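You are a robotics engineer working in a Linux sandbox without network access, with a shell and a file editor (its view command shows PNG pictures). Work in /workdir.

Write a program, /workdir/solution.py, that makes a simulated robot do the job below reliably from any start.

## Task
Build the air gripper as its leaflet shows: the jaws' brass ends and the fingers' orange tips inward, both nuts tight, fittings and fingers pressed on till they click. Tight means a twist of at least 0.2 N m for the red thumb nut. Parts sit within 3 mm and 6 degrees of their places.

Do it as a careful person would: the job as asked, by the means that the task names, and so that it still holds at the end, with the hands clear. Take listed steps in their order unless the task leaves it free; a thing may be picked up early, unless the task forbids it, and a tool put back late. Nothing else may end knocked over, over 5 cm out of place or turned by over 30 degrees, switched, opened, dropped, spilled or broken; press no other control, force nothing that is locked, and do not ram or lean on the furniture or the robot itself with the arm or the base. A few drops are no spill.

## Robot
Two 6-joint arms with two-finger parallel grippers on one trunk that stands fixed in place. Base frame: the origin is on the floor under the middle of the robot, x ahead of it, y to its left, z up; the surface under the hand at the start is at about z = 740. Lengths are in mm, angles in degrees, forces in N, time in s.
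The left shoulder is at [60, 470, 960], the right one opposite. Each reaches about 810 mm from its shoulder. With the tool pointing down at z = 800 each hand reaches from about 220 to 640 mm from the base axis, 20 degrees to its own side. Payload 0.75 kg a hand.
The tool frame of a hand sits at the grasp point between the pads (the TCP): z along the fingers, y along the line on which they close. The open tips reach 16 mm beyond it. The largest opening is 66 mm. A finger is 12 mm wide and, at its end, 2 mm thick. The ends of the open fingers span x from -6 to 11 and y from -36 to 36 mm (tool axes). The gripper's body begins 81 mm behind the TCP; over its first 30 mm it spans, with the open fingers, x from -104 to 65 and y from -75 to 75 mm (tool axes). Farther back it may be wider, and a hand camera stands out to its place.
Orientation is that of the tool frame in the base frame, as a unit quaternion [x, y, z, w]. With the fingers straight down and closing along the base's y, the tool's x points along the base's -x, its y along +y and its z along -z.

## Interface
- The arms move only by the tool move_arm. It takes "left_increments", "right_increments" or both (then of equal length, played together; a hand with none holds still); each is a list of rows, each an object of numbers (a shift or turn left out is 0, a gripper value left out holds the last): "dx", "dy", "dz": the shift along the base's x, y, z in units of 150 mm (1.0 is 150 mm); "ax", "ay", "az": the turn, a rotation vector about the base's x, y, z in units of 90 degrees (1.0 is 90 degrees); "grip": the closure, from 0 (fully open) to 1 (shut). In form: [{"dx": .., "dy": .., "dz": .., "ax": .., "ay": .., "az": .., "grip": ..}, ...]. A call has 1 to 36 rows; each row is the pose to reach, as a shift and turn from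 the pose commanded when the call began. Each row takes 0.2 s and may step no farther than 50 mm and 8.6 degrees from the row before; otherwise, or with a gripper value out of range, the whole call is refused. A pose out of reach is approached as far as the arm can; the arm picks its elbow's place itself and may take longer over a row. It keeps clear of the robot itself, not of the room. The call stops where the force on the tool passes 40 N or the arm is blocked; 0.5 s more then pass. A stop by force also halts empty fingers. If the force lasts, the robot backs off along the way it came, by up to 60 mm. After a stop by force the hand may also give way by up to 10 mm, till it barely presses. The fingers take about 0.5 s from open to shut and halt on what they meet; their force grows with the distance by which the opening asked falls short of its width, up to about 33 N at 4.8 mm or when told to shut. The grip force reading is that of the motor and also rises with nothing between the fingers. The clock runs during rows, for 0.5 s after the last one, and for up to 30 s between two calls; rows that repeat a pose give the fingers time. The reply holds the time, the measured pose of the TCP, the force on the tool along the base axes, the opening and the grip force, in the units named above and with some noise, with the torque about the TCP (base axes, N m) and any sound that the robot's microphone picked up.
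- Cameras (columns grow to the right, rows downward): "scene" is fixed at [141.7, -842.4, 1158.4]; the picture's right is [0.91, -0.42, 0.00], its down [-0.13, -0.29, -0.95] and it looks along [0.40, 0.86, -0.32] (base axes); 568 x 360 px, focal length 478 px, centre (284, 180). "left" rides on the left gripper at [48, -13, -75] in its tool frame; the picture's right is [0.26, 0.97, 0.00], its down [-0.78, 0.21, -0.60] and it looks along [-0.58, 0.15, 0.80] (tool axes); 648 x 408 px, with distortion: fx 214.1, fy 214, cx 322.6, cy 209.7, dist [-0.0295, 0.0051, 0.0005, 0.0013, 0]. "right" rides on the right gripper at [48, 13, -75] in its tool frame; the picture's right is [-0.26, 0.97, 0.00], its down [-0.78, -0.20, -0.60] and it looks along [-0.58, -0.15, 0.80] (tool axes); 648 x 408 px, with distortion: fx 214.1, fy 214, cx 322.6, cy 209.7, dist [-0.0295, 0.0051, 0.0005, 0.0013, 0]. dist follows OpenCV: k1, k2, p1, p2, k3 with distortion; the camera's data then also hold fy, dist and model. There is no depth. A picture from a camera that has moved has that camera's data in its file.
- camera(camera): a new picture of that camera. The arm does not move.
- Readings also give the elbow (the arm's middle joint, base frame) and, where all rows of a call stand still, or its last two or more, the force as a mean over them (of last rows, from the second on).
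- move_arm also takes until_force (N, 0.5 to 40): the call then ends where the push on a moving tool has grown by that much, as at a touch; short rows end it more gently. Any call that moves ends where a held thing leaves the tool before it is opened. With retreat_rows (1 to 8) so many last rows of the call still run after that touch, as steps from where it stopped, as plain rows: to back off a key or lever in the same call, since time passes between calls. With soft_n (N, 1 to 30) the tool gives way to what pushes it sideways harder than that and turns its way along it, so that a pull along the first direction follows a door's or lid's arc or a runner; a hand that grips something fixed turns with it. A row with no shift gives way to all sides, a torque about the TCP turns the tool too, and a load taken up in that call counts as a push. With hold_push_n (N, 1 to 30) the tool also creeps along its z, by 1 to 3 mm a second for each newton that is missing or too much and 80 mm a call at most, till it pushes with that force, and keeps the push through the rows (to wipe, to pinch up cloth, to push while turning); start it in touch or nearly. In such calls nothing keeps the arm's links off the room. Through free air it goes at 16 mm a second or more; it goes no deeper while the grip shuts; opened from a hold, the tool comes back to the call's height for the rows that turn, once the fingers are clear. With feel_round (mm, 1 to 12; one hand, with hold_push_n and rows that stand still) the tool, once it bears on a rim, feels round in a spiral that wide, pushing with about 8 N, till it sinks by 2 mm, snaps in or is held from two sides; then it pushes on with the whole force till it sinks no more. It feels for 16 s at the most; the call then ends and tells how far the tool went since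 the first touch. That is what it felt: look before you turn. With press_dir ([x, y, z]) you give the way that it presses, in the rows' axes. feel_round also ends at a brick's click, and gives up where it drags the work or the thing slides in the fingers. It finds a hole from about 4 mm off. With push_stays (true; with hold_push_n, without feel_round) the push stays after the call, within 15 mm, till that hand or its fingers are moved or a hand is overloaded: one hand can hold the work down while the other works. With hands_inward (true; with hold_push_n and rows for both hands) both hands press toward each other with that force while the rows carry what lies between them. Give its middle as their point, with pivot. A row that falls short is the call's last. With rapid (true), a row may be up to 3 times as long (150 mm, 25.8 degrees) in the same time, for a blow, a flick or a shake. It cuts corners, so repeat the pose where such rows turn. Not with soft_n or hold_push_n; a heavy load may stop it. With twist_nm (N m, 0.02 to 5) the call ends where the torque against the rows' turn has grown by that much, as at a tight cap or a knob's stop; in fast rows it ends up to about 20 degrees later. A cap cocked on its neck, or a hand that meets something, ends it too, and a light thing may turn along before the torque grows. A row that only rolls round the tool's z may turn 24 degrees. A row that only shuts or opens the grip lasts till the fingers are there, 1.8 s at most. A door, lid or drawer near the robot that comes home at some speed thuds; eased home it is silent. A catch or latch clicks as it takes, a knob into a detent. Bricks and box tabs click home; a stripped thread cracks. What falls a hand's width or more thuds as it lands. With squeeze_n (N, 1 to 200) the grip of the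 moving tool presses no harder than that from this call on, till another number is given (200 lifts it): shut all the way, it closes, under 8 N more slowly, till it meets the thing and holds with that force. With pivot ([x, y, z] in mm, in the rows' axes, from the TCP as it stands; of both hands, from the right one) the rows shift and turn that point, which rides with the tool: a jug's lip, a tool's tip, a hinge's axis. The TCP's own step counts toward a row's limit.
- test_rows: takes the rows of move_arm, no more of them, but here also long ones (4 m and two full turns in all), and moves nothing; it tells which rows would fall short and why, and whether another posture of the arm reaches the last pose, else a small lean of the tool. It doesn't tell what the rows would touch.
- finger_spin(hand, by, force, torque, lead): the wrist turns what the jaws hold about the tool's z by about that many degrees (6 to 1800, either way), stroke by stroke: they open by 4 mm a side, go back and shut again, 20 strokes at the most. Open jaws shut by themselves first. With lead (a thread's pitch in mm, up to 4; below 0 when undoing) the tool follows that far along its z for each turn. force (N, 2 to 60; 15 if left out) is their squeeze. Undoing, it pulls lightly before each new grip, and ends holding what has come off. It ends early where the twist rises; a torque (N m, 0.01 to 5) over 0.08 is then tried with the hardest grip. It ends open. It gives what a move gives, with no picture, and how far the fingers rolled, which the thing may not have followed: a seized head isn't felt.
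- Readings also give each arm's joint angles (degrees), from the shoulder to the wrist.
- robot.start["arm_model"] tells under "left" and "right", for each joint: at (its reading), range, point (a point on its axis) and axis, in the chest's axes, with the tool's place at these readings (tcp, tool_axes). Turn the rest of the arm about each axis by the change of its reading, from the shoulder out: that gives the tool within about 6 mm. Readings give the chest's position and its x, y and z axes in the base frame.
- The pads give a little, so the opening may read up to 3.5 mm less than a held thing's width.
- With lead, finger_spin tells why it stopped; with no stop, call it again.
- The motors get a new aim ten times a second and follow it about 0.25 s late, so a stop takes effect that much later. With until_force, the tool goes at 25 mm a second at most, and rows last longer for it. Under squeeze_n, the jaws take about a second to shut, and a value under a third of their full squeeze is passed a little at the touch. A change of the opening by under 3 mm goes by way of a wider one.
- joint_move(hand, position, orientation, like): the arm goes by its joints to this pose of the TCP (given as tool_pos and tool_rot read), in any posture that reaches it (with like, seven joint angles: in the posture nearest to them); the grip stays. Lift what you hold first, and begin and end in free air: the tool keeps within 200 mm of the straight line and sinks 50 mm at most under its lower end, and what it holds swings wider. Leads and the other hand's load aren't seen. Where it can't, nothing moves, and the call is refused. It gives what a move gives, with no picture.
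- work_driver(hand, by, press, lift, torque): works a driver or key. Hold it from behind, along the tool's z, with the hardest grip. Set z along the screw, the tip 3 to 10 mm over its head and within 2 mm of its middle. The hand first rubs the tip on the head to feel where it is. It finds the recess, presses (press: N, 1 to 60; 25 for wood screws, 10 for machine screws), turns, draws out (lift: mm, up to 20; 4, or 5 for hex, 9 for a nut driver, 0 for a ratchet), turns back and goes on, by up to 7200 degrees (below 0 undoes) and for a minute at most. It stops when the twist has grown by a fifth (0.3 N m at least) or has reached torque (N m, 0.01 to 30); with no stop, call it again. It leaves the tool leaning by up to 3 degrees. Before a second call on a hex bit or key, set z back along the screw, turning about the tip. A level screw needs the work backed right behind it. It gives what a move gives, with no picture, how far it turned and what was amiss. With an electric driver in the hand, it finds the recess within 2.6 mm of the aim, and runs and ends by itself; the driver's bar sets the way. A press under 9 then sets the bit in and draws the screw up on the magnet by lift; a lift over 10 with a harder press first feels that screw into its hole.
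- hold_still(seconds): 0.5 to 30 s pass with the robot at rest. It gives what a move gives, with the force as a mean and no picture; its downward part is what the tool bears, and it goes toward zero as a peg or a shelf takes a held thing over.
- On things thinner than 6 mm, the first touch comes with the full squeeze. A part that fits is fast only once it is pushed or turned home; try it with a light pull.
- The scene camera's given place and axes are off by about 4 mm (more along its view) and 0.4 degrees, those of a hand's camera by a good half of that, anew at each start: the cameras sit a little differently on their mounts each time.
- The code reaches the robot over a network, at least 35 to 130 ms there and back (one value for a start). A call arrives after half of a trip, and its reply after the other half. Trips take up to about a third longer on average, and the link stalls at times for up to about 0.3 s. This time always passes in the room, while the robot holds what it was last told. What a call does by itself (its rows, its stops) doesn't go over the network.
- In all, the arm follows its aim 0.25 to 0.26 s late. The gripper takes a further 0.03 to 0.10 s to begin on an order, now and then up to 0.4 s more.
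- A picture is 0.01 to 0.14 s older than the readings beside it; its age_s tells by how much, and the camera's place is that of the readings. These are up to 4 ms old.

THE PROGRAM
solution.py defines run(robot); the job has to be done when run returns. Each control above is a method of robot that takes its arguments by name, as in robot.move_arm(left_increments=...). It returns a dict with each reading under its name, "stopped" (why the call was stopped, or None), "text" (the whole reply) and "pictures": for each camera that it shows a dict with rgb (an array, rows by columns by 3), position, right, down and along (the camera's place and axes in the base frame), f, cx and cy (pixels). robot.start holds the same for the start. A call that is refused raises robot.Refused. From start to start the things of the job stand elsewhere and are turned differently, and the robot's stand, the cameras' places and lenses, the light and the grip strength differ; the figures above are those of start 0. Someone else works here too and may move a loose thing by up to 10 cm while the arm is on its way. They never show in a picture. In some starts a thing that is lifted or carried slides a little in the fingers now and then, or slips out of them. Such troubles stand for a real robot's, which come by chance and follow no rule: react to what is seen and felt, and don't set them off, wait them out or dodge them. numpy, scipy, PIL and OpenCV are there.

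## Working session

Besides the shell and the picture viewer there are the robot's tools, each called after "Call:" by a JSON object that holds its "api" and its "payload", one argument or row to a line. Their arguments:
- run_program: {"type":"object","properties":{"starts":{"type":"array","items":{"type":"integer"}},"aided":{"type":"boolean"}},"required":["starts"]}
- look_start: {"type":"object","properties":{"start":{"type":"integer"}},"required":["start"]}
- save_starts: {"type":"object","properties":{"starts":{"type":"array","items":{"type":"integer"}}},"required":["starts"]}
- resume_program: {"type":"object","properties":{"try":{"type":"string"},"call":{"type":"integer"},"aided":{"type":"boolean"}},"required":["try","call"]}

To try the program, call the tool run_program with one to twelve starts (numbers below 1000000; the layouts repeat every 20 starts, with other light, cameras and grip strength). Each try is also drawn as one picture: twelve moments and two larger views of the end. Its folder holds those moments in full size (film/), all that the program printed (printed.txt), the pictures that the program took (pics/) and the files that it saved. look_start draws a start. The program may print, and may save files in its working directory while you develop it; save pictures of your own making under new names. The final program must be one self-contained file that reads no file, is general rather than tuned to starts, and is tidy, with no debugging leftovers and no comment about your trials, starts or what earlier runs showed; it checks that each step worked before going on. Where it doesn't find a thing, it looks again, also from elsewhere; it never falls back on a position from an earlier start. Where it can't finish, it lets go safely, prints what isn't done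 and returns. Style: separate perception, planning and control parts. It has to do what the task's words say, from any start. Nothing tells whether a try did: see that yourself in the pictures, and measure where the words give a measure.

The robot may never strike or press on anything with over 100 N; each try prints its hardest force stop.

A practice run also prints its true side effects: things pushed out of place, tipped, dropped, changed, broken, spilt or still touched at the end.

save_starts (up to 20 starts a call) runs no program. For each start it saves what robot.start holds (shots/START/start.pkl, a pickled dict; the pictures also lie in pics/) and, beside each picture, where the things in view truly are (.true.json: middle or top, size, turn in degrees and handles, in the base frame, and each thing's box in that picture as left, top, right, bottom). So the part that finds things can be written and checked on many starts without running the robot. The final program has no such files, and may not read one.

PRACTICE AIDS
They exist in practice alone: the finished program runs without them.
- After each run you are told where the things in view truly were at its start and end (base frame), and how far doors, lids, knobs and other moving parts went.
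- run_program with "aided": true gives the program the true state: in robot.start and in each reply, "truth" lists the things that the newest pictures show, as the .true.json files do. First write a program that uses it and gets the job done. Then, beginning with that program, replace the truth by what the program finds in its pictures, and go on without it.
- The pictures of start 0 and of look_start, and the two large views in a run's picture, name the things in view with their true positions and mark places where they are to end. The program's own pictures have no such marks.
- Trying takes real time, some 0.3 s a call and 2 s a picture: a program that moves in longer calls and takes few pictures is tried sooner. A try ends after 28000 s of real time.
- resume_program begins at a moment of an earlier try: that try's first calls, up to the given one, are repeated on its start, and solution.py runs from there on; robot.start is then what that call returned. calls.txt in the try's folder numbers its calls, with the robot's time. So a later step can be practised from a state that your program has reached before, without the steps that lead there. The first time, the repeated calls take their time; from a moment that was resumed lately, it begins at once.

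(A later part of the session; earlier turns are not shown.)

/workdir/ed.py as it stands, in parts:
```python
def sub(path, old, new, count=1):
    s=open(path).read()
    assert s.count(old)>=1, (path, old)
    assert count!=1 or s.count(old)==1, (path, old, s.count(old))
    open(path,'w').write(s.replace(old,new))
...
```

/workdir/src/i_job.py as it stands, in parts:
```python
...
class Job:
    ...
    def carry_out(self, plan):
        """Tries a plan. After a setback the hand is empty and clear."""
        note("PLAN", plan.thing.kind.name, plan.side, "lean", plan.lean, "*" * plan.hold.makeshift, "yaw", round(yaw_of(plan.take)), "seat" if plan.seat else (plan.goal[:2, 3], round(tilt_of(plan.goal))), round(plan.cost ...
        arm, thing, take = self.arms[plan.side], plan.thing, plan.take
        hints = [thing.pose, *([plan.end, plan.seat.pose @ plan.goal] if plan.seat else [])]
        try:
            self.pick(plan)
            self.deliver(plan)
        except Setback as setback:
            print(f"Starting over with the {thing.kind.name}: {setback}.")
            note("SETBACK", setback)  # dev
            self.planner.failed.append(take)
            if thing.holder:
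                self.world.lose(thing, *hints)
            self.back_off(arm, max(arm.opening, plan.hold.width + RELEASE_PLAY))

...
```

```bash
cd /workdir; cat src/f_world.py
```

```text
# ======================================================================================
# Perception: the things on the table
# ======================================================================================

FARTHEST_STRAY = 220.0
MAP_CELL = 2.0
MAP_X, MAP_Y = np.arange(230, 830, MAP_CELL), np.arange(-480, 330, MAP_CELL)


class Thing:
    """One thing. Its place is in the frame of the hand that holds it or the board it stands in, else of the base."""

    def __init__(self, kind, estimator):
        self.kind = kind
        self.place = estimator.add(np.eye(4), np.zeros(6))
        self.holder = None
        self.nest = None
        self.seat = None
        self.known = self.met = self.sought = self.staged = self.may_wait = False
        self.hints, self.shunned = [], []
        self.misses = 0
        self.support = 0.0  # dev

    def linked(self):
        if self.holder:
            return self.holder.tool() @ self.place.linked()
        return self.nest.linked() @ self.place.linked() if self.nest else self.place.linked()

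    @property
    def pose(self):
        return self.linked().pose if self.holder or self.nest else self.place.value

    @property
    def loose(self):
        return bool(self.kind.keys) and not (self.kind.fixed or self.holder or self.nest or self.seat)

    def slack(self, scale=1.0):
        """How it may have shifted unnoticed."""
        if self.holder:
            return spread_matrix(scale * np.array([1.0, 0.3, 1.5, 1.5, 3.0, 0.0 if self.kind.round else 1.5]))
        return self.kind.play(self.pose, 1.2 * scale, 40 / self.kind.radius * scale)


class View:
    """A picture of a hand's camera, without what the hand's own fingers hide."""

    def __init__(self, shot, hand):
        self.hand, self.picture = hand, Picture(shot)
        hand.move_to(told_pose(shot) @ inverse(hand.told_mount))
        self.seen, self.missed = set(), set()

    def mask_fingers(self):
        to_camera = inverse(self.hand.mount.value)
        hulls = [apply(to_camera, points) for hull in (FINGER_BLADE, FINGER_KNUCKLE)
                 for points in both_fingers(hull, self.hand.width)]
        self.picture.cover(hulls, 2)

    def from_above(self, image, z):
        """The image as it lies on the level z."""
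        grid = np.stack(np.broadcast_arrays(MAP_X[:, None], MAP_Y[None, :], z), -1)
        points = apply(inverse(self.hand.camera().pose), grid)
        pixels = self.picture.project(points)
        usable = self.picture.is_free(pixels) & (points[..., 2] > 0.45 * np.linalg.norm(points, axis=-1))
        return sample(image, pixels) * usable


def patches(top_view, size, count):
    """The places, with their yaws, where a map holds patches of that size."""
    width, length = size
    reach = int(0.5 * np.hypot(width, length) / MAP_CELL) + 6
    x, y = np.meshgrid(*[np.arange(-reach, reach + 1) * MAP_CELL] * 2, indexing="ij")
    yaws = np.arange(-90, 90, 360 / reach) if max(size) > 40 else np.zeros(1)
    responses = []
    for yaw in np.radians(yaws):
        outside = np.maximum(np.abs(x * np.cos(yaw) + y * np.sin(yaw)) - width / 2,
                             np.abs(y * np.cos(yaw) - x * np.sin(yaw)) - length / 2)
        inside, ring = outside <= 0, (outside > 3) & (outside < 11)
        kernel = (inside / inside.sum() - 0.8 * ring / ring.sum()).astype(np.float32)
        responses.append(cv2.filter2D(top_view.astype(np.float32), -1, kernel, borderType=cv2.BORDER_CONSTANT))
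    best, turned = np.max(responses, 0), np.argmax(responses, 0)
    peaks = np.argwhere((best == ndimage.maximum_filter(best, max(7, int(min(size) / MAP_CELL)))) & (best > 0.12))
    peaks = sorted(peaks, key=lambda peak: -best[tuple(peak)])[:count]
    return [(MAP_X[i], MAP_Y[j], yaws[turned[i, j]]) for i, j in peaks]


class World:
    """What is known of the hands and the things, kept up to date from pictures."""

    def __init__(self, start):
        self.filter = Filter()
        self.hands = {side: Hand(start, side, self.filter) for side in ("left", "right")}
        self.things = [Thing(kind, self.filter) for name, kind in KINDS.items() for _ in range(1 + (name in PAIRS))]
        self.bearers = self.one("board"), self.one("rest")
        self.body_votes = 0.0

    def all(self, name):
        return [thing for thing in self.things if thing.kind.name == name]

    def one(self, name):
        return self.all(name)[0]

    def known(self, *but):
        return [thing for thing in self.things if thing.known and thing not in but]

    def held_by(self, hand):
        return next((thing for thing in self.things if thing.holder is hand), None)

    def take_in(self, shot, side, *but):
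        """Updates everything that a picture shows, and returns the view."""
        view = View(shot, self.hands[side])
        self.calibrate(view)
        view.mask_fingers()
        for thing in self.known(*but):
            if not thing.holder and thing.kind.shape.rows:
                self.observe(view, thing)
        nested = {thing for thing in self.things if thing.nest}
        if nested & view.missed and not nested & view.seen:
            view.missed.add(self.one("board"))
        for thing in self.known():
            if thing in view.missed and thing.loose:
                self.find(view, thing.kind.name, thorough=True)
                if thing.misses > 2:
                    self.lose(thing)
        return view

    def calibrate(self, view):
        """Finds how the camera sits on its mount from the edges of the open fingers."""
        hand = view.hand
        if hand.calibrations >= 6 or hand.width < 25 or self.held_by(hand):
            return
        seen, shape = Linked(np.eye(4)).seen_from(hand.mount.linked()), finger_outline(hand.width)
        covariance = self.filter.spread(seen) + spread_matrix((0.5, 0.5, 0.5, 0.05, 0.05, 0.05))
        start = search(view.picture, shape, seen.pose, covariance, most=4000)[1]
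        match = Match(view.picture, shape, seen.pose, covariance, start, noise=0.5)
        if match.support > 0.45:
            self.absorb(seen, match)
            hand.calibrations += 1

    def absorb(self, seen, match):
        step = gap(match.pose, seen.pose)
        self.filter.update(seen, match.information, match.pull + match.information @ step,
                           match.floor + np.diag(np.square(0.05 * step)))

    def screens(self, camera, kind, place, *but):
        """The other things that may stand between the camera and a thing of that kind, in the camera's frame."""
        back = inverse(camera)
        middle = apply(back @ place, kind.middle)
        found = []
        for other in self.known(*but):
            at = back @ other.pose
            centre = apply(at, other.kind.middle)
            share = np.clip(centre @ middle / (middle @ middle), 0, 1)
            if np.linalg.norm(centre - share * middle) < other.kind.radius + kind.radius:
                found.append((other.kind.shape, at))
        return found

    def match(self, view, thing, slack):
        """Fits a thing near where it is believed to be; returns its linked pose in the camera too."""
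        camera = view.hand.camera()
        seen = thing.linked().seen_from(camera)
        axes = thing.holder.tool().pose[:3, :3] if thing.holder else np.eye(3)
        into_camera = both_turned(camera.pose[:3, :3].T @ axes)
        covariance = self.filter.spread(seen) + into_camera @ slack @ into_camera.T
        screens = self.screens(camera.pose, thing.kind, thing.pose, thing)
        start = search(view.picture, thing.kind.shape, seen.pose, covariance, screens)[1]
        return seen, Match(view.picture, thing.kind.shape, seen.pose, covariance, start, screens)

    def rise(self, view, thing):
        """How far a thing that is guided sideways stands above its place, or None if it isn't seen."""
        seen, match = self.match(view, thing, spread_matrix((0.5, 0.5, 4.0, 1.0, 1.0, 0.0)))
        note("rise", thing.kind.name, round(match.support, 2), gap(view.hand.camera().pose @ match.pose, thing.pose))  # dev
        if match.support < thing.kind.least_support(thing.pose):
            return None
        return (view.hand.camera().pose @ match.pose)[2, 3] - thing.pose[2, 3]

    def observe(self, view, thing, scales=(1.0,)):
        """Looks for a thing where it should be and learns from it. Tells whether it was there.

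        A search at a wider scale counts only if it fits clearly better.
        """
        options = [(scale, *self.match(view, thing, thing.slack(scale))) for scale in scales]
        scale, seen, match = max(options, key=lambda option: option[2].support - 0.05 * option[0])
        if match.support < thing.kind.least_support(thing.pose):
            if match.share > 0.6 and match.expected > 25:
                thing.misses += 1
                view.missed.add(thing)
            return False
        step = gap(match.pose, seen.pose)
        if step @ np.linalg.solve(self.filter.spread(seen) + match.covariance + match.floor, step) > 12:
            if thing.kind.fixed:
                self.filter.loosen(view.hand.drift, spread_matrix(Hand.DRIFT))
            else:
                self.filter.loosen(thing.place, thing.slack(scale))
        self.absorb(seen, match)
        thing.misses = 0
        thing.support = match.support  # dev
        view.seen.add(thing)
        return True

    def take_up(self, thing, hand, spin, point, grasp):
        """The pads have closed on a point of the thing: they centre it and square it to themselves."""
        ideal = inverse(grasp) @ pose(point)
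        pinch = (thing.linked() @ Linked(upright(0, 0, 0, spin) @ pose(point))).seen_from(hand.tool())
        kept = np.array([1.0, 0, 1, 0, 1, 0])
        pinch = Linked(nudged(ideal, kept * gap(pinch.pose, ideal)), kept[:, None] * pinch.slope)
        held = pinch @ Linked(pose(-point))
        carry = carry_over(held.pose[:3, 3] - pinch.pose[:3, 3])
        self.filter.assign(thing.place, held, carry @ spread_matrix((0.4, 0.4, 0.5, 1.5, 1.5, 1.0)) @ carry.T)
        if thing.nest:
            self.filter.loosen(thing.nest.place, thing.nest.slack())
        thing.holder, thing.nest, thing.misses = hand, None, 0

    def put_down(self, thing, place, shift):
        """The thing has been let go and should rest at the pose, give or take a level shift."""
        thing.holder, thing.misses = None, 0
        self.filter.assign(thing.place, Linked(place), thing.kind.play(place, shift, 30 * shift / thing.kind.radius))

    def lose(self, thing, *hints):
        """The thing isn't where it was believed to be. The hints are poses where it may have ended."""
        note("LOST", thing.kind.name, thing.pose[:3, 3])  # dev
        self.filter.assign(thing.place, Linked(thing.pose), np.zeros((6, 6)))
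        thing.holder = thing.nest = thing.seat = None
        thing.known = thing.sought = False
        thing.hints = list(hints)

    def doubt(self, thing):
        """What was taken for the thing may be something else, and the thing may be anywhere."""
        thing.shunned += [thing.pose] * thing.known
        thing.met = False
        self.lose(thing)

    def unexplained(self, view, stuff):
        """A mask of the picture without the known things, except for those that something of that stuff may rest on."""
        mask = np.ones(view.picture.free.shape, np.float32)
        back = inverse(view.hand.camera().pose)
        for thing in self.known(*self.bearers):
            plate, *blocks = (corners for _, corners in thing.kind.shape.solids)
            for corners in blocks + [plate] * (stuff == "grey") if thing.kind.fixed else [thing.kind.corners]:
                points = apply(back @ thing.pose, corners)
                if points[:, 2].min() > 5:
                    hull = cv2.convexHull(np.round(view.picture.project(points)).astype(np.int32))
                    cv2.fillConvexPoly(mask, hull, 0)
                    cv2.polylines(mask, [hull], True, 0, 3)
        return mask

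    def level_under(self, point):
        """How high over the mat a small thing rests if its middle is there: on the board, the body's plate or the mat."""
        for bearer in self.one("board"), self.one("body"):
            *extent, top = bearer.kind.shape.solids[0][1].max(0)
            if bearer.known and (np.abs(apply(inverse(bearer.pose), point)[:2]) - 4 < extent).all():
                return top
        return 0.0

    def guesses(self, view, kind, thorough):
        """Groups of poses, one group for each patch of the picture that might belong to such a thing."""
        cases = [(kind.rests[0], kind.levels[0], key) for key in kind.keys]
        if thorough:
            cases += list(itertools.product(kind.rests, kind.levels + (PLATE_TOP, BOARD_TOP) * kind.small, kind.keys[:1]))[1:]
        for rest, level, (stuff, spot, size) in cases:
            spot = apply(rest, spot)
            height = TABLE_Z + level + spot[2]
            top_view = view.from_above(view.picture.stuff(stuff) * self.unexplained(view, stuff), height)
            for x, y, yaw in patches(top_view, size, 5 if kind.small else 3):
                if kind.small:
                    yaws = [0] if kind.round and abs(rest[2, 2]) > 0.9 else range(0, 360, 20)
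                else:
                    yaws = [yaw] if 180 in kind.turns and not fallen(rest) else [yaw, yaw + 180]
                places = [upright(x, y, height, yaw) @ pose(-spot) @ rest for yaw in yaws]
                if kind.small:
                    places = [place for place in places if self.level_under(apply(place, kind.middle)) == level]
                if places:
                    yield places

    def nests_for(self, name):
        board = self.one("board")
        return [board.pose @ spun(angle) @ pose(nest)
                for nest in NESTS.get(name, ()) for angle in board.kind.turns if board.known]

    def trial(self, view, kind, places):
        """The best match among some rough poses at one height, as (merit, match, resting pose)."""
        camera = view.hand.camera()
        rough = kind.play(places[0], 2.5 + 0.04 * kind.radius, 6.0 if kind.small else 4.0, camera.pose[:3, :3].T)
        screens = self.screens(camera.pose, kind, places[0])
        starts = []
        for place in places:
            seen = Linked(place).seen_from(camera)
            covariance = self.filter.spread(seen)
            keep_depth = np.outer(*[np.r_[unit(seen.pose[:3, 3]), 0, 0, 0]] * 2)
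            keep_depth[3:, 3:] = np.eye(3)
            covariance = rough + keep_depth @ covariance @ keep_depth
            starts.append((*search(view.picture, kind.shape, seen.pose, covariance, screens, 700), covariance, place))
        starts.sort(key=lambda start: -start[0])
        match, rest = max(((Match(view.picture, kind.shape, start, covariance, start, screens), place)
                           for _, start, covariance, place in starts[:3]), key=lambda option: option[0].support)
        eye, found = camera.pose[:3, 3], camera.pose @ match.pose
        ray = found[:3, 3] - eye
        merit = match.support - 0.002 * abs(found[2, 3] - rest[2, 3]) - kind.handicap(rest)
        found[:3, 3] = eye + ray * (rest[2, 3] - eye[2]) / min(ray[2], -1.0)
        return merit * (match.share > 0.45), match, levelled(found, rest)

    def ranked(self, view, kind, groups):
        """The trials of the groups, the best first. A plate that seems to have fallen is tried upright there too."""
        trials = sorted((self.trial(view, kind, group) for group in groups), key=lambda trial: -trial[0])
        for (_, _, best), level in itertools.product(trials[:1], kind.levels):
            if fallen(best) and not kind.small:
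                x, y, _ = apply(best, kind.middle)
                trials.append(self.trial(view, kind, [upright(x, y, TABLE_Z + level, yaw_of(best))]))
        return sorted(trials, key=lambda trial: -trial[0])

    def find(self, view, name, thorough=False):
        """Looks all over the picture for the things of a kind that aren't known or have just been missed.

        A thorough look also expects them fallen over, on the board, in its nests or where hinted.
        """
        kind = KINDS[name]
        missing = [thing for thing in self.all(name) if not thing.known or thing in view.missed and thing.loose]
        if not missing:
            return
        hints = [*self.nests_for(name), *(hint for thing in missing for hint in thing.hints)] if thorough else []
        groups = [*self.guesses(view, kind, thorough), *([hint] for hint in hints)]
        for merit, match, place in self.ranked(view, kind, groups):
            if merit < kind.least_merit(place) or any(apart(place, other) < 25 for thing in missing for other in thing.shunned):
                continue
            middle = apply(place, kind.middle)
            taken = any(np.linalg.norm(middle - apply(other.pose, other.kind.middle)) < min(other.kind.radius, 15)
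                        for other in self.known(*missing, *self.bearers) if kind.small or not other.seat)
            near = [thing for thing in missing if not thing.met or apart(thing.pose, place) < FARTHEST_STRAY]
            if near and not taken:
                thing = min(near, key=lambda thing: apart(thing.pose, place))
                missing.remove(thing)
                self.admit(view, thing, match, place)
                if thorough: note("FOUND", name, thing.known, round(merit, 2), thing.pose[:3, 3], round(yaw_of(thing.pose)), round(tilt_of(thing.pose)))  # dev

    def admit(self, view, thing, match, place):
        """Enters a thing that was just found resting at a pose."""
        before = thing.pose
        self.filter.assign(thing.place, Linked(place), thing.kind.play(place, 30.0, 15.0))
        self.absorb(thing.linked().seen_from(view.hand.camera()), match)
        view.missed.discard(thing)
        thing.known, thing.may_wait = self.observe(view, thing), False
        thing.staged &= apart(before, place) < 25
        if thing.kind.name == "board":
            if thing.met and thing.pose[:3, 0] @ before[:3, 0] < 0:
                self.turn_round(thing)
            elif thing.known and not thing.met:
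                self.fill_nests(view)
        if thing.kind.name == "cover" and thing.known and not thing.met:
            self.put_down(self.one("rest"), levelled(thing.pose, upright(0, 0, TABLE_Z)), 0.0)
            self.one("rest").known = True
        thing.met |= thing.known

    def turn_round(self, thing):
        self.filter.assign(thing.place, thing.linked() @ Linked(spun(180)), np.zeros((6, 6)))

    def find_body(self, view):
        """The body looks much the same when turned half round; it is taken as the pictures so far fit best."""
        body = self.one("body")
        self.find(view, "body")
        if body.known:
            matches = []
            for _ in range(2):
                matches.append(self.match(view, body, body.slack())[1])
                self.turn_round(body)
            self.body_votes += (matches[0].support - matches[1].support) * min(match.expected for match in matches)
            if self.body_votes < 0:
                self.body_votes *= -1
                self.turn_round(body)

    def find_leaflet(self, view):
        """Looks for the leaflet behind the body."""
        leaflet, body = self.one("leaflet"), self.one("body")
        if leaflet.known or not body.known:
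            return
        camera = view.hand.camera().pose
        covariance = spread_matrix((18, 18, 0.5, 0.1, 0.1, 2), camera[:3, :3].T)
        matches = []
        for x, y in itertools.product((120, 180, 240), (-60, 0, 60, 120)):
            place = body.pose @ pose((x, y, 0))
            screens = self.screens(camera, leaflet.kind, place)
            start = search(view.picture, leaflet.kind.shape, inverse(camera) @ place, covariance, screens, 600)[1]
            matches.append(Match(view.picture, leaflet.kind.shape, start, covariance, start, screens))
        best = max(matches, key=lambda match: match.support * match.expected)
        if best.support > 0.5:
            self.admit(view, leaflet, best, levelled(camera @ best.pose, body.pose))

    def fill_nests(self, view):
        """Enters the small parts at their nests in the board, which is turned so that their colours agree."""
        board = self.one("board")
        nests = [(KINDS[name], nest) for name, places in NESTS.items() for nest in places]

        def agreement(place):
            back = inverse(view.hand.camera().pose) @ place
            pixels = view.picture.project(apply(back, [np.add(nest, kind.keys[0][1]) for kind, nest in nests]))
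            return sum(sample(cv2.blur(view.picture.stuff(kind.keys[0][0]), (7, 7)), pixel[None])[0]
                       for (kind, _), pixel in zip(nests, pixels))

        if agreement(board.pose @ spun(180)) > agreement(board.pose):
            self.turn_round(board)
        for name, places in NESTS.items():
            for thing, nest in zip(self.all(name), places):
                self.filter.assign(thing.place, Linked(pose(nest)), spread_matrix((0.5, 0.5, 0.3, 0.3, 0.3, 0)))
                thing.nest, thing.known, thing.met = board, True, True
        for name in NESTS:
            for thing in self.all(name):
                self.observe(view, thing)
```

```bash
cd /workdir; cat src/h_control.py; cat devtail.py; cat ex.py; cat ed.py
```

```text
# ======================================================================================
# Control: one arm
# ======================================================================================

ROW_UNITS = np.array([150.0, 150, 150, 90, 90, 90])
ROW_KEYS = ("dx", "dy", "dz", "ax", "ay", "az")
MOST_ROWS = 34
FRICTION_LAG = np.array([0.1, 1.0, 0.3, 0.22, 0.12, 0.12])
JOINT_GIVE = np.array([1.0, 1.0, 1.0, 3.0, 3.0, 3.0])


class Setback(Exception):
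    """A step didn't go as planned; it may be tried again."""


class Arm:
    """Moves a hand to true poses.

    Friction keeps each joint behind its order by a small angle, in the direction it last turned. The
    order leads by that angle, so that the tool goes straight even where a joint turns round. aim is the
    reading that the present order should give in free air. twist is the torque that the wrist feels
    against a clockwise turn.
    """

    def __init__(self, robot, hand):
        self.robot, self.hand, self.side = robot, hand, hand.side
        self.aim = hand.read
        self.lead = np.zeros(6)
        self.reply = robot.start  # dev
        self.twist = 0.0
        self.opening = OPEN_WIDTH
        self.clicked = False

    @property
    def tool(self):
        return self.hand.true_for(self.hand.read)

    @property  # dev
    def force(self):  # dev
        return np.array(self.reply[f"{self.side}_ft_force"])  # dev

    def take_in(self, reply):
        self.reply = reply  # dev
        for sound in re.findall("snap|click|pop", reply.get("heard") or ""):
            self.clicked = sound != "pop"
        self.hand.move_to(read_pose(reply, self.side))
        self.hand.width = reply[f"{self.side}_grip_width"]
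        self.twist = -self.hand.read[:3, 2] @ reply[f"{self.side}_torque"]
        return reply

    def order(self, aim, lead):
        """The shoulder's friction grows with the reach."""
        linkage = self.hand.linkage
        reach = np.linalg.norm((linkage.wrist(aim) - linkage.shoulder)[:2])
        return linkage.bent(aim, lead * FRICTION_LAG * (1, 0.3 + reach / 800, 1, 1, 1, 1))

    def leading(self, aims, keep_lead):
        """Rows for the aims, as (order, aim, lead); a step that is too long for one row takes several."""
        rows = [(self.order(self.aim, self.lead), self.aim, self.lead)]
        for aim in aims:
            last_order, last_aim, last_lead = rows[-1]
            turned = np.linalg.solve(self.hand.linkage.slopes(aim), gap(aim, last_aim))
            lead = last_lead if keep_lead else np.clip(last_lead + turned / 0.04, -1, 1)
            step = gap(self.order(aim, lead), last_order)
            count = int(max(np.linalg.norm(step[:3]) / 48, np.linalg.norm(step[3:]) / 8.4)) + 1
            rows += [(nudged(last_order, step * k / count), nudged(last_aim, gap(aim, last_aim) * k / count),
                      last_lead + (lead - last_lead) * k / count) for k in range(1, count + 1)]
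        return rows[1:]

    def play(self, aims, opening=None, keep_lead=False, **options):
        """Runs through the aims, in as many calls as it takes. Returns False if the twist asked for stopped it."""
        if opening is not None:
            self.opening = float(np.clip(opening, 0, OPEN_WIDTH))
        rows = self.leading(aims, keep_lead)
        while rows:
            start = self.order(self.aim, self.lead)
            steps = [gap(order, start) for order, _, _ in rows[:MOST_ROWS]]
            increments = [dict(zip(ROW_KEYS, (step / ROW_UNITS).tolist()), grip=1 - self.opening / OPEN_WIDTH)
                          for step in itertools.takewhile(lambda step: np.linalg.norm(step[3:]) < 165, steps)]
            try:
                reply = self.take_in(self.robot.move_arm(**{f"{self.side}_increments": increments}, **options))
            except self.robot.Refused as refusal:
                raise Setback(refusal) from refusal
            _, self.aim, self.lead = rows[len(increments) - 1]
            del rows[:len(increments)]
            if reply["stopped"]:
                self.lead = np.zeros(6)
                self.settle()
                if "torque grew" in reply["stopped"]:
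                    return False
                raise Setback(reply["stopped"])
        return True

    def settle(self):
        """Takes the reading as the aim; right only where the tool hangs free."""
        self.aim = self.hand.read

    def ease(self):
        """Takes most of the push off, but never pulls: the order still leads the way it last went."""
        self.play([self.hand.read], keep_lead=True)

    def follow(self, tools, opening=None, **options):
        """Runs through true poses, after the fingers have gone to the opening if one is given."""
        aims = [self.aim] * (opening is not None) + [self.hand.read_for(tool) for tool in tools]
        return self.play(aims, opening, **options)

    def glide(self, tool, pace):
        """Goes straight to a true pose, by about pace mm a row."""
        step = gap(self.hand.read_for(tool), self.aim)
        count = int(max(np.linalg.norm(step[:3]) / pace, np.linalg.norm(step[3:]) / min(0.5 * pace, 8))) + 1
        self.play([nudged(self.aim, step * (k + 1) / count) for k in range(count)])

    def press(self, tool, depth):
        """Orders a pose that far below where the tool is held up, such that the soft joints push it straight down."""
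        rises = self.hand.linkage.slopes(tool)[2]
        angles = JOINT_GIVE * rises
        self.glide(self.hand.linkage.bent(tool, -depth * angles / (rises @ angles)), 3.0)

    def approach(self, tool, pace=4.0):
        """Glides through free air."""
        self.glide(tool, pace)
        self.settle()

    def travel(self, room, goal, hulls, opening=None):
        tools = way(self.hand.linkage, room, hulls, self.hand.true_for(self.aim), goal)
        self.play([self.hand.read_for(tool) for tool in tools], opening)
        self.settle()

    def lift(self, height):
        """Rises as far as it is let; the step after it finds out what is amiss."""
        with contextlib.suppress(Setback):
            self.approach(within_reach(self.hand.linkage, raised(self.tool, height), 7.0), 6.0)

    def set_opening(self, opening):
        self.play([self.aim], opening)


# ---- development only ----
import pickle as _pickle, time as _time, sys as _sys, os as _os, traceback as _tb
np.set_printoptions(precision=1, suppress=True, linewidth=200)
_NAMES={'gripper piston':'piston','jaw guide':'guide','blue cover plate':'cover','sliding jaw':'jaw','yellow sensor':'sensor','gripper finger':'finger','air fitting':'fitting','red thumb nut':'nut','kit board':'board'}
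class _Tap:
    """Logs every call."""
    def __init__(self, robot):
        self.robot, self.start, self.Refused, self.log = robot, robot.start, robot.Refused, []
        self.notes = open('notes.txt', 'w'); self.t0 = _time.time(); self.file = open('log.pkl', 'wb'); self.calls = 0; self.time = 0
        self.state = None; self.places = {}; self.tcp = {}
        if RESUME:
            self.state = _pickle.load(open(f'/workdir/runs/{RESUME[0]}/ckpt_{RESUME[1]:04d}.pkl', 'rb'))
            self.calls = RESUME[1]; self.now = robot.start; self.start = self.state['start']
        _pickle.dump(('start', {}, self.start), self.file)
        self.views = open('views.pkl', 'wb'); self.parts = 0
    def __getattr__(self, name):
        def call(**kw):
            self.calls += 1
            r = getattr(self.robot, name)(**kw)
            if name != 'camera': _pickle.dump((name, kw, r, self.calls), self.file); self.file.flush()
            self.time = r.get('time', self.time); self.last = r; self.tcp.update({s: np.array(r[s + '_tool_pos']) for s in ('left', 'right') if s + '_tool_pos' in r}); _watch(r)
            extra = [l for l in r['text'].split('\n') if l and not l.startswith(('time', 'left_', 'right_', 'left joints', 'right joints', 'chest', 'truth', 'stops so far'))] if name != 'camera' else []
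            if extra or r['stopped']: note('   !!', name, r['stopped'] or '', *[e for e in extra if not r['stopped'] or r['stopped'] not in e])
            return r
        return call
def note(*a):
    print(f'[{_TAP.calls} {_TAP.time:.0f}s]', *a, file=_TAP.notes, flush=True)
def _tap(robot):
    global _TAP
    _TAP = _Tap(robot); return _TAP
def _plain(o):
    return {k: v for k, v in vars(o).items() if isinstance(v, (int, float, bool, str, np.ndarray, np.number, np.bool_, set, tuple)) or v is None}
def _world_state(W):
    return dict(cov=W.filter.covariance.astype(np.float64), values=[u.value for u in W.filter.unknowns], hands={s: _plain(h) for s, h in W.hands.items()},
                things=[dict(_plain(t), holder=t.holder.side if t.holder else None, nest=bool(t.nest)) for t in W.things])
def _load_world(W, st):
    W.filter.covariance = st['cov'].copy()
    for u, v in zip(W.filter.unknowns, st['values']): u.value = v
    for s, h in W.hands.items(): vars(h).update(st['hands'][s])
    for t, d in zip(W.things, st['things']):
        vars(t).update(d); t.holder = W.hands.get(d['holder']); t.nest = W.one('board') if d.get('nest') else None
def _truth(r):
    t = r.get('truth') or []
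    if isinstance(t, dict): t = t.get('things', [])
    return t
def _versus(t, truth):
    c = [x for x in truth if _NAMES.get(x['name']) == t.kind.name]
    if not c: return ''
    m = apply(t.pose, t.kind.middle); x = min(c, key=lambda x: np.linalg.norm(m - x['centre']))
    return f" est-true {np.round(m - x['centre'], 1)} z {x['foot_top_z'][0]:.0f} yaw {x['yaw']:.0f} tilt {x['tilt']}/{tilt_of(t.pose):.0f}"
def _sighted(job, view, t):
    note('   sight', t.kind.name + '(held)' * bool(t.holder), f'{t.support:.2f}' if t in view.seen else 'MISS', _versus(t, _truth(_TAP.last)))
def _nut(seat):
    c = [t for t in _truth(_TAP.last) if "nut" in t["name"]]
    if not c: return ''
    t = min(c, key=lambda t: np.linalg.norm(np.array(t['centre'][:2]) - seat.pose[:2, 3])); return int(t['yaw']), t['centre'][2]
def _watch(r):
    """Notes things that moved far without being near a hand."""
    for t in _truth(r):
        key = t['name']; old = _TAP.places.setdefault(key, [])
        c = np.array(t['centre'], float)
        if not any(np.linalg.norm(c - o) < 4 for o in old):
            hands = [_TAP.tcp[s] for s in _TAP.tcp]
            if _TAP.calls > 9 and all(np.linalg.norm(c - h) > 45 for h in hands) and len(old) >= 1 + (_NAMES.get(key) in PAIRS): note('   ?? NEW PLACE', key, t['centre'], 'yaw', t['yaw'], 'tilt', t['tilt'], t['foot_top_z'])
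            old.append(c)
def _looked(job, view, reply, but=()):
    W = job.world
    _pickle.dump(dict(call=_TAP.calls, side=view.hand.side, shot=reply['pictures'][view.hand.side], world=_world_state(W), truth=_truth(reply),
                      seen=[W.things.index(t) for t in view.seen]), _TAP.views); _TAP.views.flush()
    if _TAP.views.tell() > 36e6: _TAP.parts += 1; _TAP.views = open(f'views{_TAP.parts:02d}.pkl', 'wb')
    tool = view.hand.tool().pose
    near = sorted([t for t in W.known(*but) if t.kind.name not in ('board', 'leaflet')], key=lambda t: np.linalg.norm(apply(t.pose, t.kind.middle) - apply(tool, PINCH)))[:2]
    out = [f"{t.kind.name} {f'{t.support:.2f}' if t in view.seen else 'MISS'}" + _versus(t, _truth(reply)) for t in near]
    note('   look', view.hand.side, '; '.join(out))
def _report(job):
    note('WORLD', '; '.join(f"{t.kind.name} {t.pose[:3, 3].round().astype(int)} {yaw_of(t.pose):.0f} {t.support:.2f}" if t.known else t.kind.name + ' NONE' for t in job.world.things))
def _checkpoint(job, plan=None):
    W = job.world
    st = dict(start=_TAP.start, world=_world_state(W), arms={s: dict(_plain(a), reply={k: v for k, v in a.reply.items() if k != 'pictures'}) for s, a in job.arms.items()}, job=_plain(job),
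              seats=[W.things.index(s.part) if s.part else None for s in job.seats])
    if plan: st['plan'] = dict(_plain(plan), thing=W.things.index(plan.thing), hold=HOLDS[plan.thing.kind.name].index(plan.hold), seat=job.seats.index(plan.seat) if plan.seat else None)
    _pickle.dump(st, open(f'ckpt_{_TAP.calls:04d}.pkl', 'wb')); note('CKPT', _TAP.calls)
def _restore(job, st):
    W = job.world; _load_world(W, st['world']); vars(job).update(st['job'])
    for s, a in job.arms.items(): vars(a).update(st['arms'][s])
    for s, i in zip(job.seats, st['seats']):
        if i is not None: s.part = W.things[i]; s.part.seat = s
    if 'plan' in st:
        d = st['plan']; plan = Plan.__new__(Plan); vars(plan).update(d); plan.thing = W.things[d['thing']]
        plan.hold = HOLDS[plan.thing.kind.name][d['hold']]; plan.seat = job.seats[d['seat']] if d['seat'] is not None else None
        return plan
def _dev_run(job):
    try:
        plan = _restore(job, _TAP.state) if _TAP.state else None
        if _TAP.state: note('RESUMED', *[gap(read_pose(_TAP.now, s), h.read) for s, h in job.world.hands.items() if s + '_tool_pos' in _TAP.now])
        _experiment(job, plan)
    except Exception:
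        note(_tb.format_exc()); print(_tb.format_exc()[-300:])
    note('END real', round(_time.time() - _TAP.t0), 'cpu', round(_time.process_time()))
def _experiment(job, plan):
    try:
        job.build()
    except (Unfinished, Setback, job.robot.Refused) as trouble:
        note('NOT FINISHED', repr(trouble)); print('NOT FINISHED', trouble)
    job.withdraw()
def sub(path, old, new, count=1):
    s=open(path).read()
    assert s.count(old)>=1, (path, old)
    assert count!=1 or s.count(old)==1, (path, old, s.count(old))
    open(path,'w').write(s.replace(old,new))
def between(path, a, b, new):
    s=open(path).read();i=s.index(a);j=s.index(b,i) if b else len(s)
    open(path,'w').write(s[:i]+new+s[j:])
A,B,C,D,E,F,G,H,I=['/workdir/src/'+n+'.py' for n in 'a_geometry b_shapes c_models d_vision e_filter f_world g_planning h_control i_job'.split()]
```

```bash
cd /workdir; python3 - <<'E'
from ed import *
sub(I,"""            self.planner.failed.append(take)
""","""            self.planner.failed.append(take)
            thing.staged = False
""")
E
grep -h "PLAN" runs/02[012]_*/notes.txt | awk '{ if ($(NF-1)=="seat") print $4, $NF}' | sort -k1,1 -k2,2n | awk '{a[$1]=a[$1]" "$2} END{for(k in a) print k, a[k]}'; cat src/a_geometry.py
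```

```text
finger  8 8 8 9 9 11 11 11 11 12 12 12 12 13 13 13 13 14 14 14 14 15 15 18 21 21 22 23 23 24 25 25 25 26 26 26 27 27 27 28 29 29 29 30 31 31 31 31 31 32 35 37 39
guide  9 10 12 12 12 13 14 15 15 15 15 15 15 15 15 15 15 15 16 16 17 17 17 17 18 18 18 19 19 19 19 20 21 22
nut  0 0 0 0 1 2 4 5 5 5 12 12 13 13 13 14 15 16 17 17 17 17 17 17 17 17 17 17 17 17 18 19 19 20 21 21 21 21 21 22 22 22 22 25 27 28 28 30 31 32 32 38 39
fitting  1 1 1 1 1 1 1 1 1 1 1 1 1 1 1 1 1 1 1 1 1 1 1 1 1 1 1 1 1 2 2 2 2 2 2 2 2 11 13 14 14 14 14 14 14 14 14 14 14 14 14 15 21 21 24 25 27 32 33 33 33 33 33 34 34 34 34 34 38 38 39
piston  10 11 12 12 12 12 12 12 12 12 12 13 13 13 13 13 13 13 13 13 14 14 14 14 14 14 15 15 15 15 15 16
jaw  2 2 3 3 3 4 4 4 6 6 6 6 7 7 7 7 7 8 8 8 8 10 10 10 12 12 12 12 13 14 15 15 15 16 16 17 17 18 18 18 18 18 18 18 19 19 20 21 22 23 25 25 25 27 27 30 35 35
sensor  2 2 2 2 2 2 2 2 2 2 2 2 2 2 2 2 2 2 2 2 2 2 2 2 2 2 2 2 3 6 21 28 31 32 33 33 33 34 34 34 34 34 35 35 35 35 35 35 35 36 36 36 37 37 38 38 38 39 39 39 39 39 40 40
cover  14 15 15 16 17 17 17 17 18 18 18 19 19 19 20 20 21 21 22 22 22 22 22 22 23 23 24
"""Builds the air gripper of the leaflet with two arms, guided by the hand cameras.

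The file has four parts: geometry, perception, planning and control.
Lengths are in mm, angles in degrees unless they are called radians, poses are 4 x 4 matrices.
"""
import contextlib
import functools
import itertools
import re

import cv2
import numpy as np
from scipy import ndimage
from scipy.spatial import ConvexHull, cKDTree
from scipy.spatial.transform import Rotation

# ======================================================================================
# Geometry
# ======================================================================================

UP = np.array([0.0, 0.0, 1.0])
TABLE_Z = 740.0


def unit(v):
    v = np.asarray(v, float)
    return v / np.maximum(np.linalg.norm(v, axis=-1, keepdims=True), 1e-12)


def turn(vector):
    """Rotation matrix of a rotation vector in degrees."""
    return cv2.Rodrigues(np.radians(np.asarray(vector, float)))[0]


def turn_vector(matrix):
    return Rotation.from_matrix(matrix[:3, :3]).as_rotvec(degrees=True)


def pose(position=(0, 0, 0), rotation=None):
    result = np.eye(4)
    result[:3, 3] = position
    if rotation is not None:
        result[:3, :3] = rotation
    return result


def upright(x, y, z, yaw=0.0):
    return pose((x, y, z), turn((0, 0, yaw)))


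def inverse(frame):
    return pose(-frame[:3, :3].T @ frame[:3, 3], frame[:3, :3].T)


def apply(frame, points):
    return np.asarray(points, float) @ frame[:3, :3].T + frame[:3, 3]


def nudged(frame, step):
    """The pose shifted by step[:3] and turned about its own origin by step[3:], in outer axes."""
    return pose(frame[:3, 3] + step[:3], turn(step[3:]) @ frame[:3, :3])


def gap(goal, frame):
    """The step that nudges frame onto goal."""
    return np.r_[goal[:3, 3] - frame[:3, 3], turn_vector(goal[:3, :3] @ frame[:3, :3].T)]


def raised(frame, height):
    return pose(frame[:3, 3] + height * UP, frame[:3, :3])


def heading(vector):
    return float(np.degrees(np.arctan2(vector[1], vector[0])))


def yaw_of(frame):
    return heading(frame[:3, 0])


def tilt_of(frame):
    return float(np.degrees(np.arccos(np.clip(frame[2, 2], -1, 1))))


def fallen(frame):
    """Whether a thing at this pose leans or lies."""
    return tilt_of(frame) > 5


def lies(frame):
    return tilt_of(frame) > 50


def spun(angle):
    return upright(0, 0, 0, angle)


def levelled(frame, rest):
    """The resting pose, slid and swivelled on its level to where the frame is."""
    swivel = turn_vector(frame[:3, :3] @ rest[:3, :3].T)[2]
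    return pose((*frame[:2, 3], rest[2, 3]), turn((0, 0, swivel)) @ rest[:3, :3])


def apart(first, second):
    """The level distance between two poses."""
    return float(np.linalg.norm(first[:2, 3] - second[:2, 3]))


def cross_matrix(v):
    """Matrices that form the cross product with each of the vectors."""
    x, y, z = np.moveaxis(np.asarray(v, float), -1, 0)
    o = np.zeros_like(x)
    return np.stack([np.stack(row, -1) for row in ((o, -z, y), (z, o, -x), (-y, x, o))], -2)


def carry_over(lever):
    """How a step about one origin shows as a step about another, at the lever from it."""
    matrix = np.eye(6)
    matrix[:3, 3:] = -np.radians(cross_matrix(lever))
    return matrix


def both_turned(rotation):
    return np.kron(np.eye(2), rotation)


def about(point, vector):
    """The motion that turns things about a point."""
    rotation = turn(vector)
    return pose(point - rotation @ point, rotation)


def angle_about(axis, start, end):
    return float(np.degrees(np.arctan2(np.cross(start, end) @ axis, start @ end - (start @ axis) * (end @ axis))))


class Linkage:
    """The six joints of an arm in its elbow-up posture, worked out from the pose of the tool."""

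    def __init__(self, start, side):
        model = start["arm_model"][side]
        chest = pose(start["chest position"], np.transpose(start["chest axes"]))
        _, self.shoulder, _, elbow, _, wrist, _ = apply(chest, model["point"])
        self.upper_arm = np.linalg.norm(elbow - self.shoulder)
        self.forearm = np.linalg.norm(wrist - elbow)
        self.hand = np.linalg.norm(apply(chest, model["tcp"]) - wrist)

    def wrist(self, tool):
        return tool[:3, 3] - self.hand * tool[:3, 2]

    def slack(self, tool):
        """How much farther the arm could stretch."""
        return self.upper_arm + self.forearm - np.linalg.norm(self.wrist(tool) - self.shoulder)

    def elbow(self, tool):
        line = unit(self.wrist(tool) - self.shoulder)
        span = self.upper_arm + self.forearm - max(self.slack(tool), 1.0)
        along = (span ** 2 + self.upper_arm ** 2 - self.forearm ** 2) / (2 * span)
        return self.shoulder + along * line + np.sqrt(max(self.upper_arm ** 2 - along ** 2, 0)) * unit(UP - line[2] * line)

    def joints(self, tool):
        """A point on each joint's axis and the axes, from the shoulder out."""
        elbow, wrist = self.elbow(tool), self.wrist(tool)
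        hinge, forearm = unit(np.cross(UP, wrist - self.shoulder)), unit(wrist - elbow)
        points = np.array([self.shoulder, self.shoulder, elbow, wrist, wrist, wrist])
        return points, np.array([UP, hinge, hinge, forearm, unit(np.cross(forearm, tool[:3, 2])), tool[:3, 2]])

    def wrist_angles(self, tool):
        """Forearm roll, wrist pitch and wrist roll."""
        _, (_, _, hinge, forearm, pitch, roll) = self.joints(tool)
        return angle_about(forearm, hinge, pitch), angle_about(pitch, forearm, roll), angle_about(roll, pitch, tool[:3, 1])

    def slopes(self, tool):
        """The tool's step for one degree of each joint, as columns."""
        points, axes = self.joints(tool)
        return np.c_[np.radians(np.cross(axes, tool[:3, 3] - points)), axes].T

    def bent(self, tool, angles):
        """The tool's pose after each joint has turned on by its angle."""
        for point, axis, angle in reversed(list(zip(*self.joints(tool), angles))):
            tool = about(point, axis * angle) @ tool
        return tool
```

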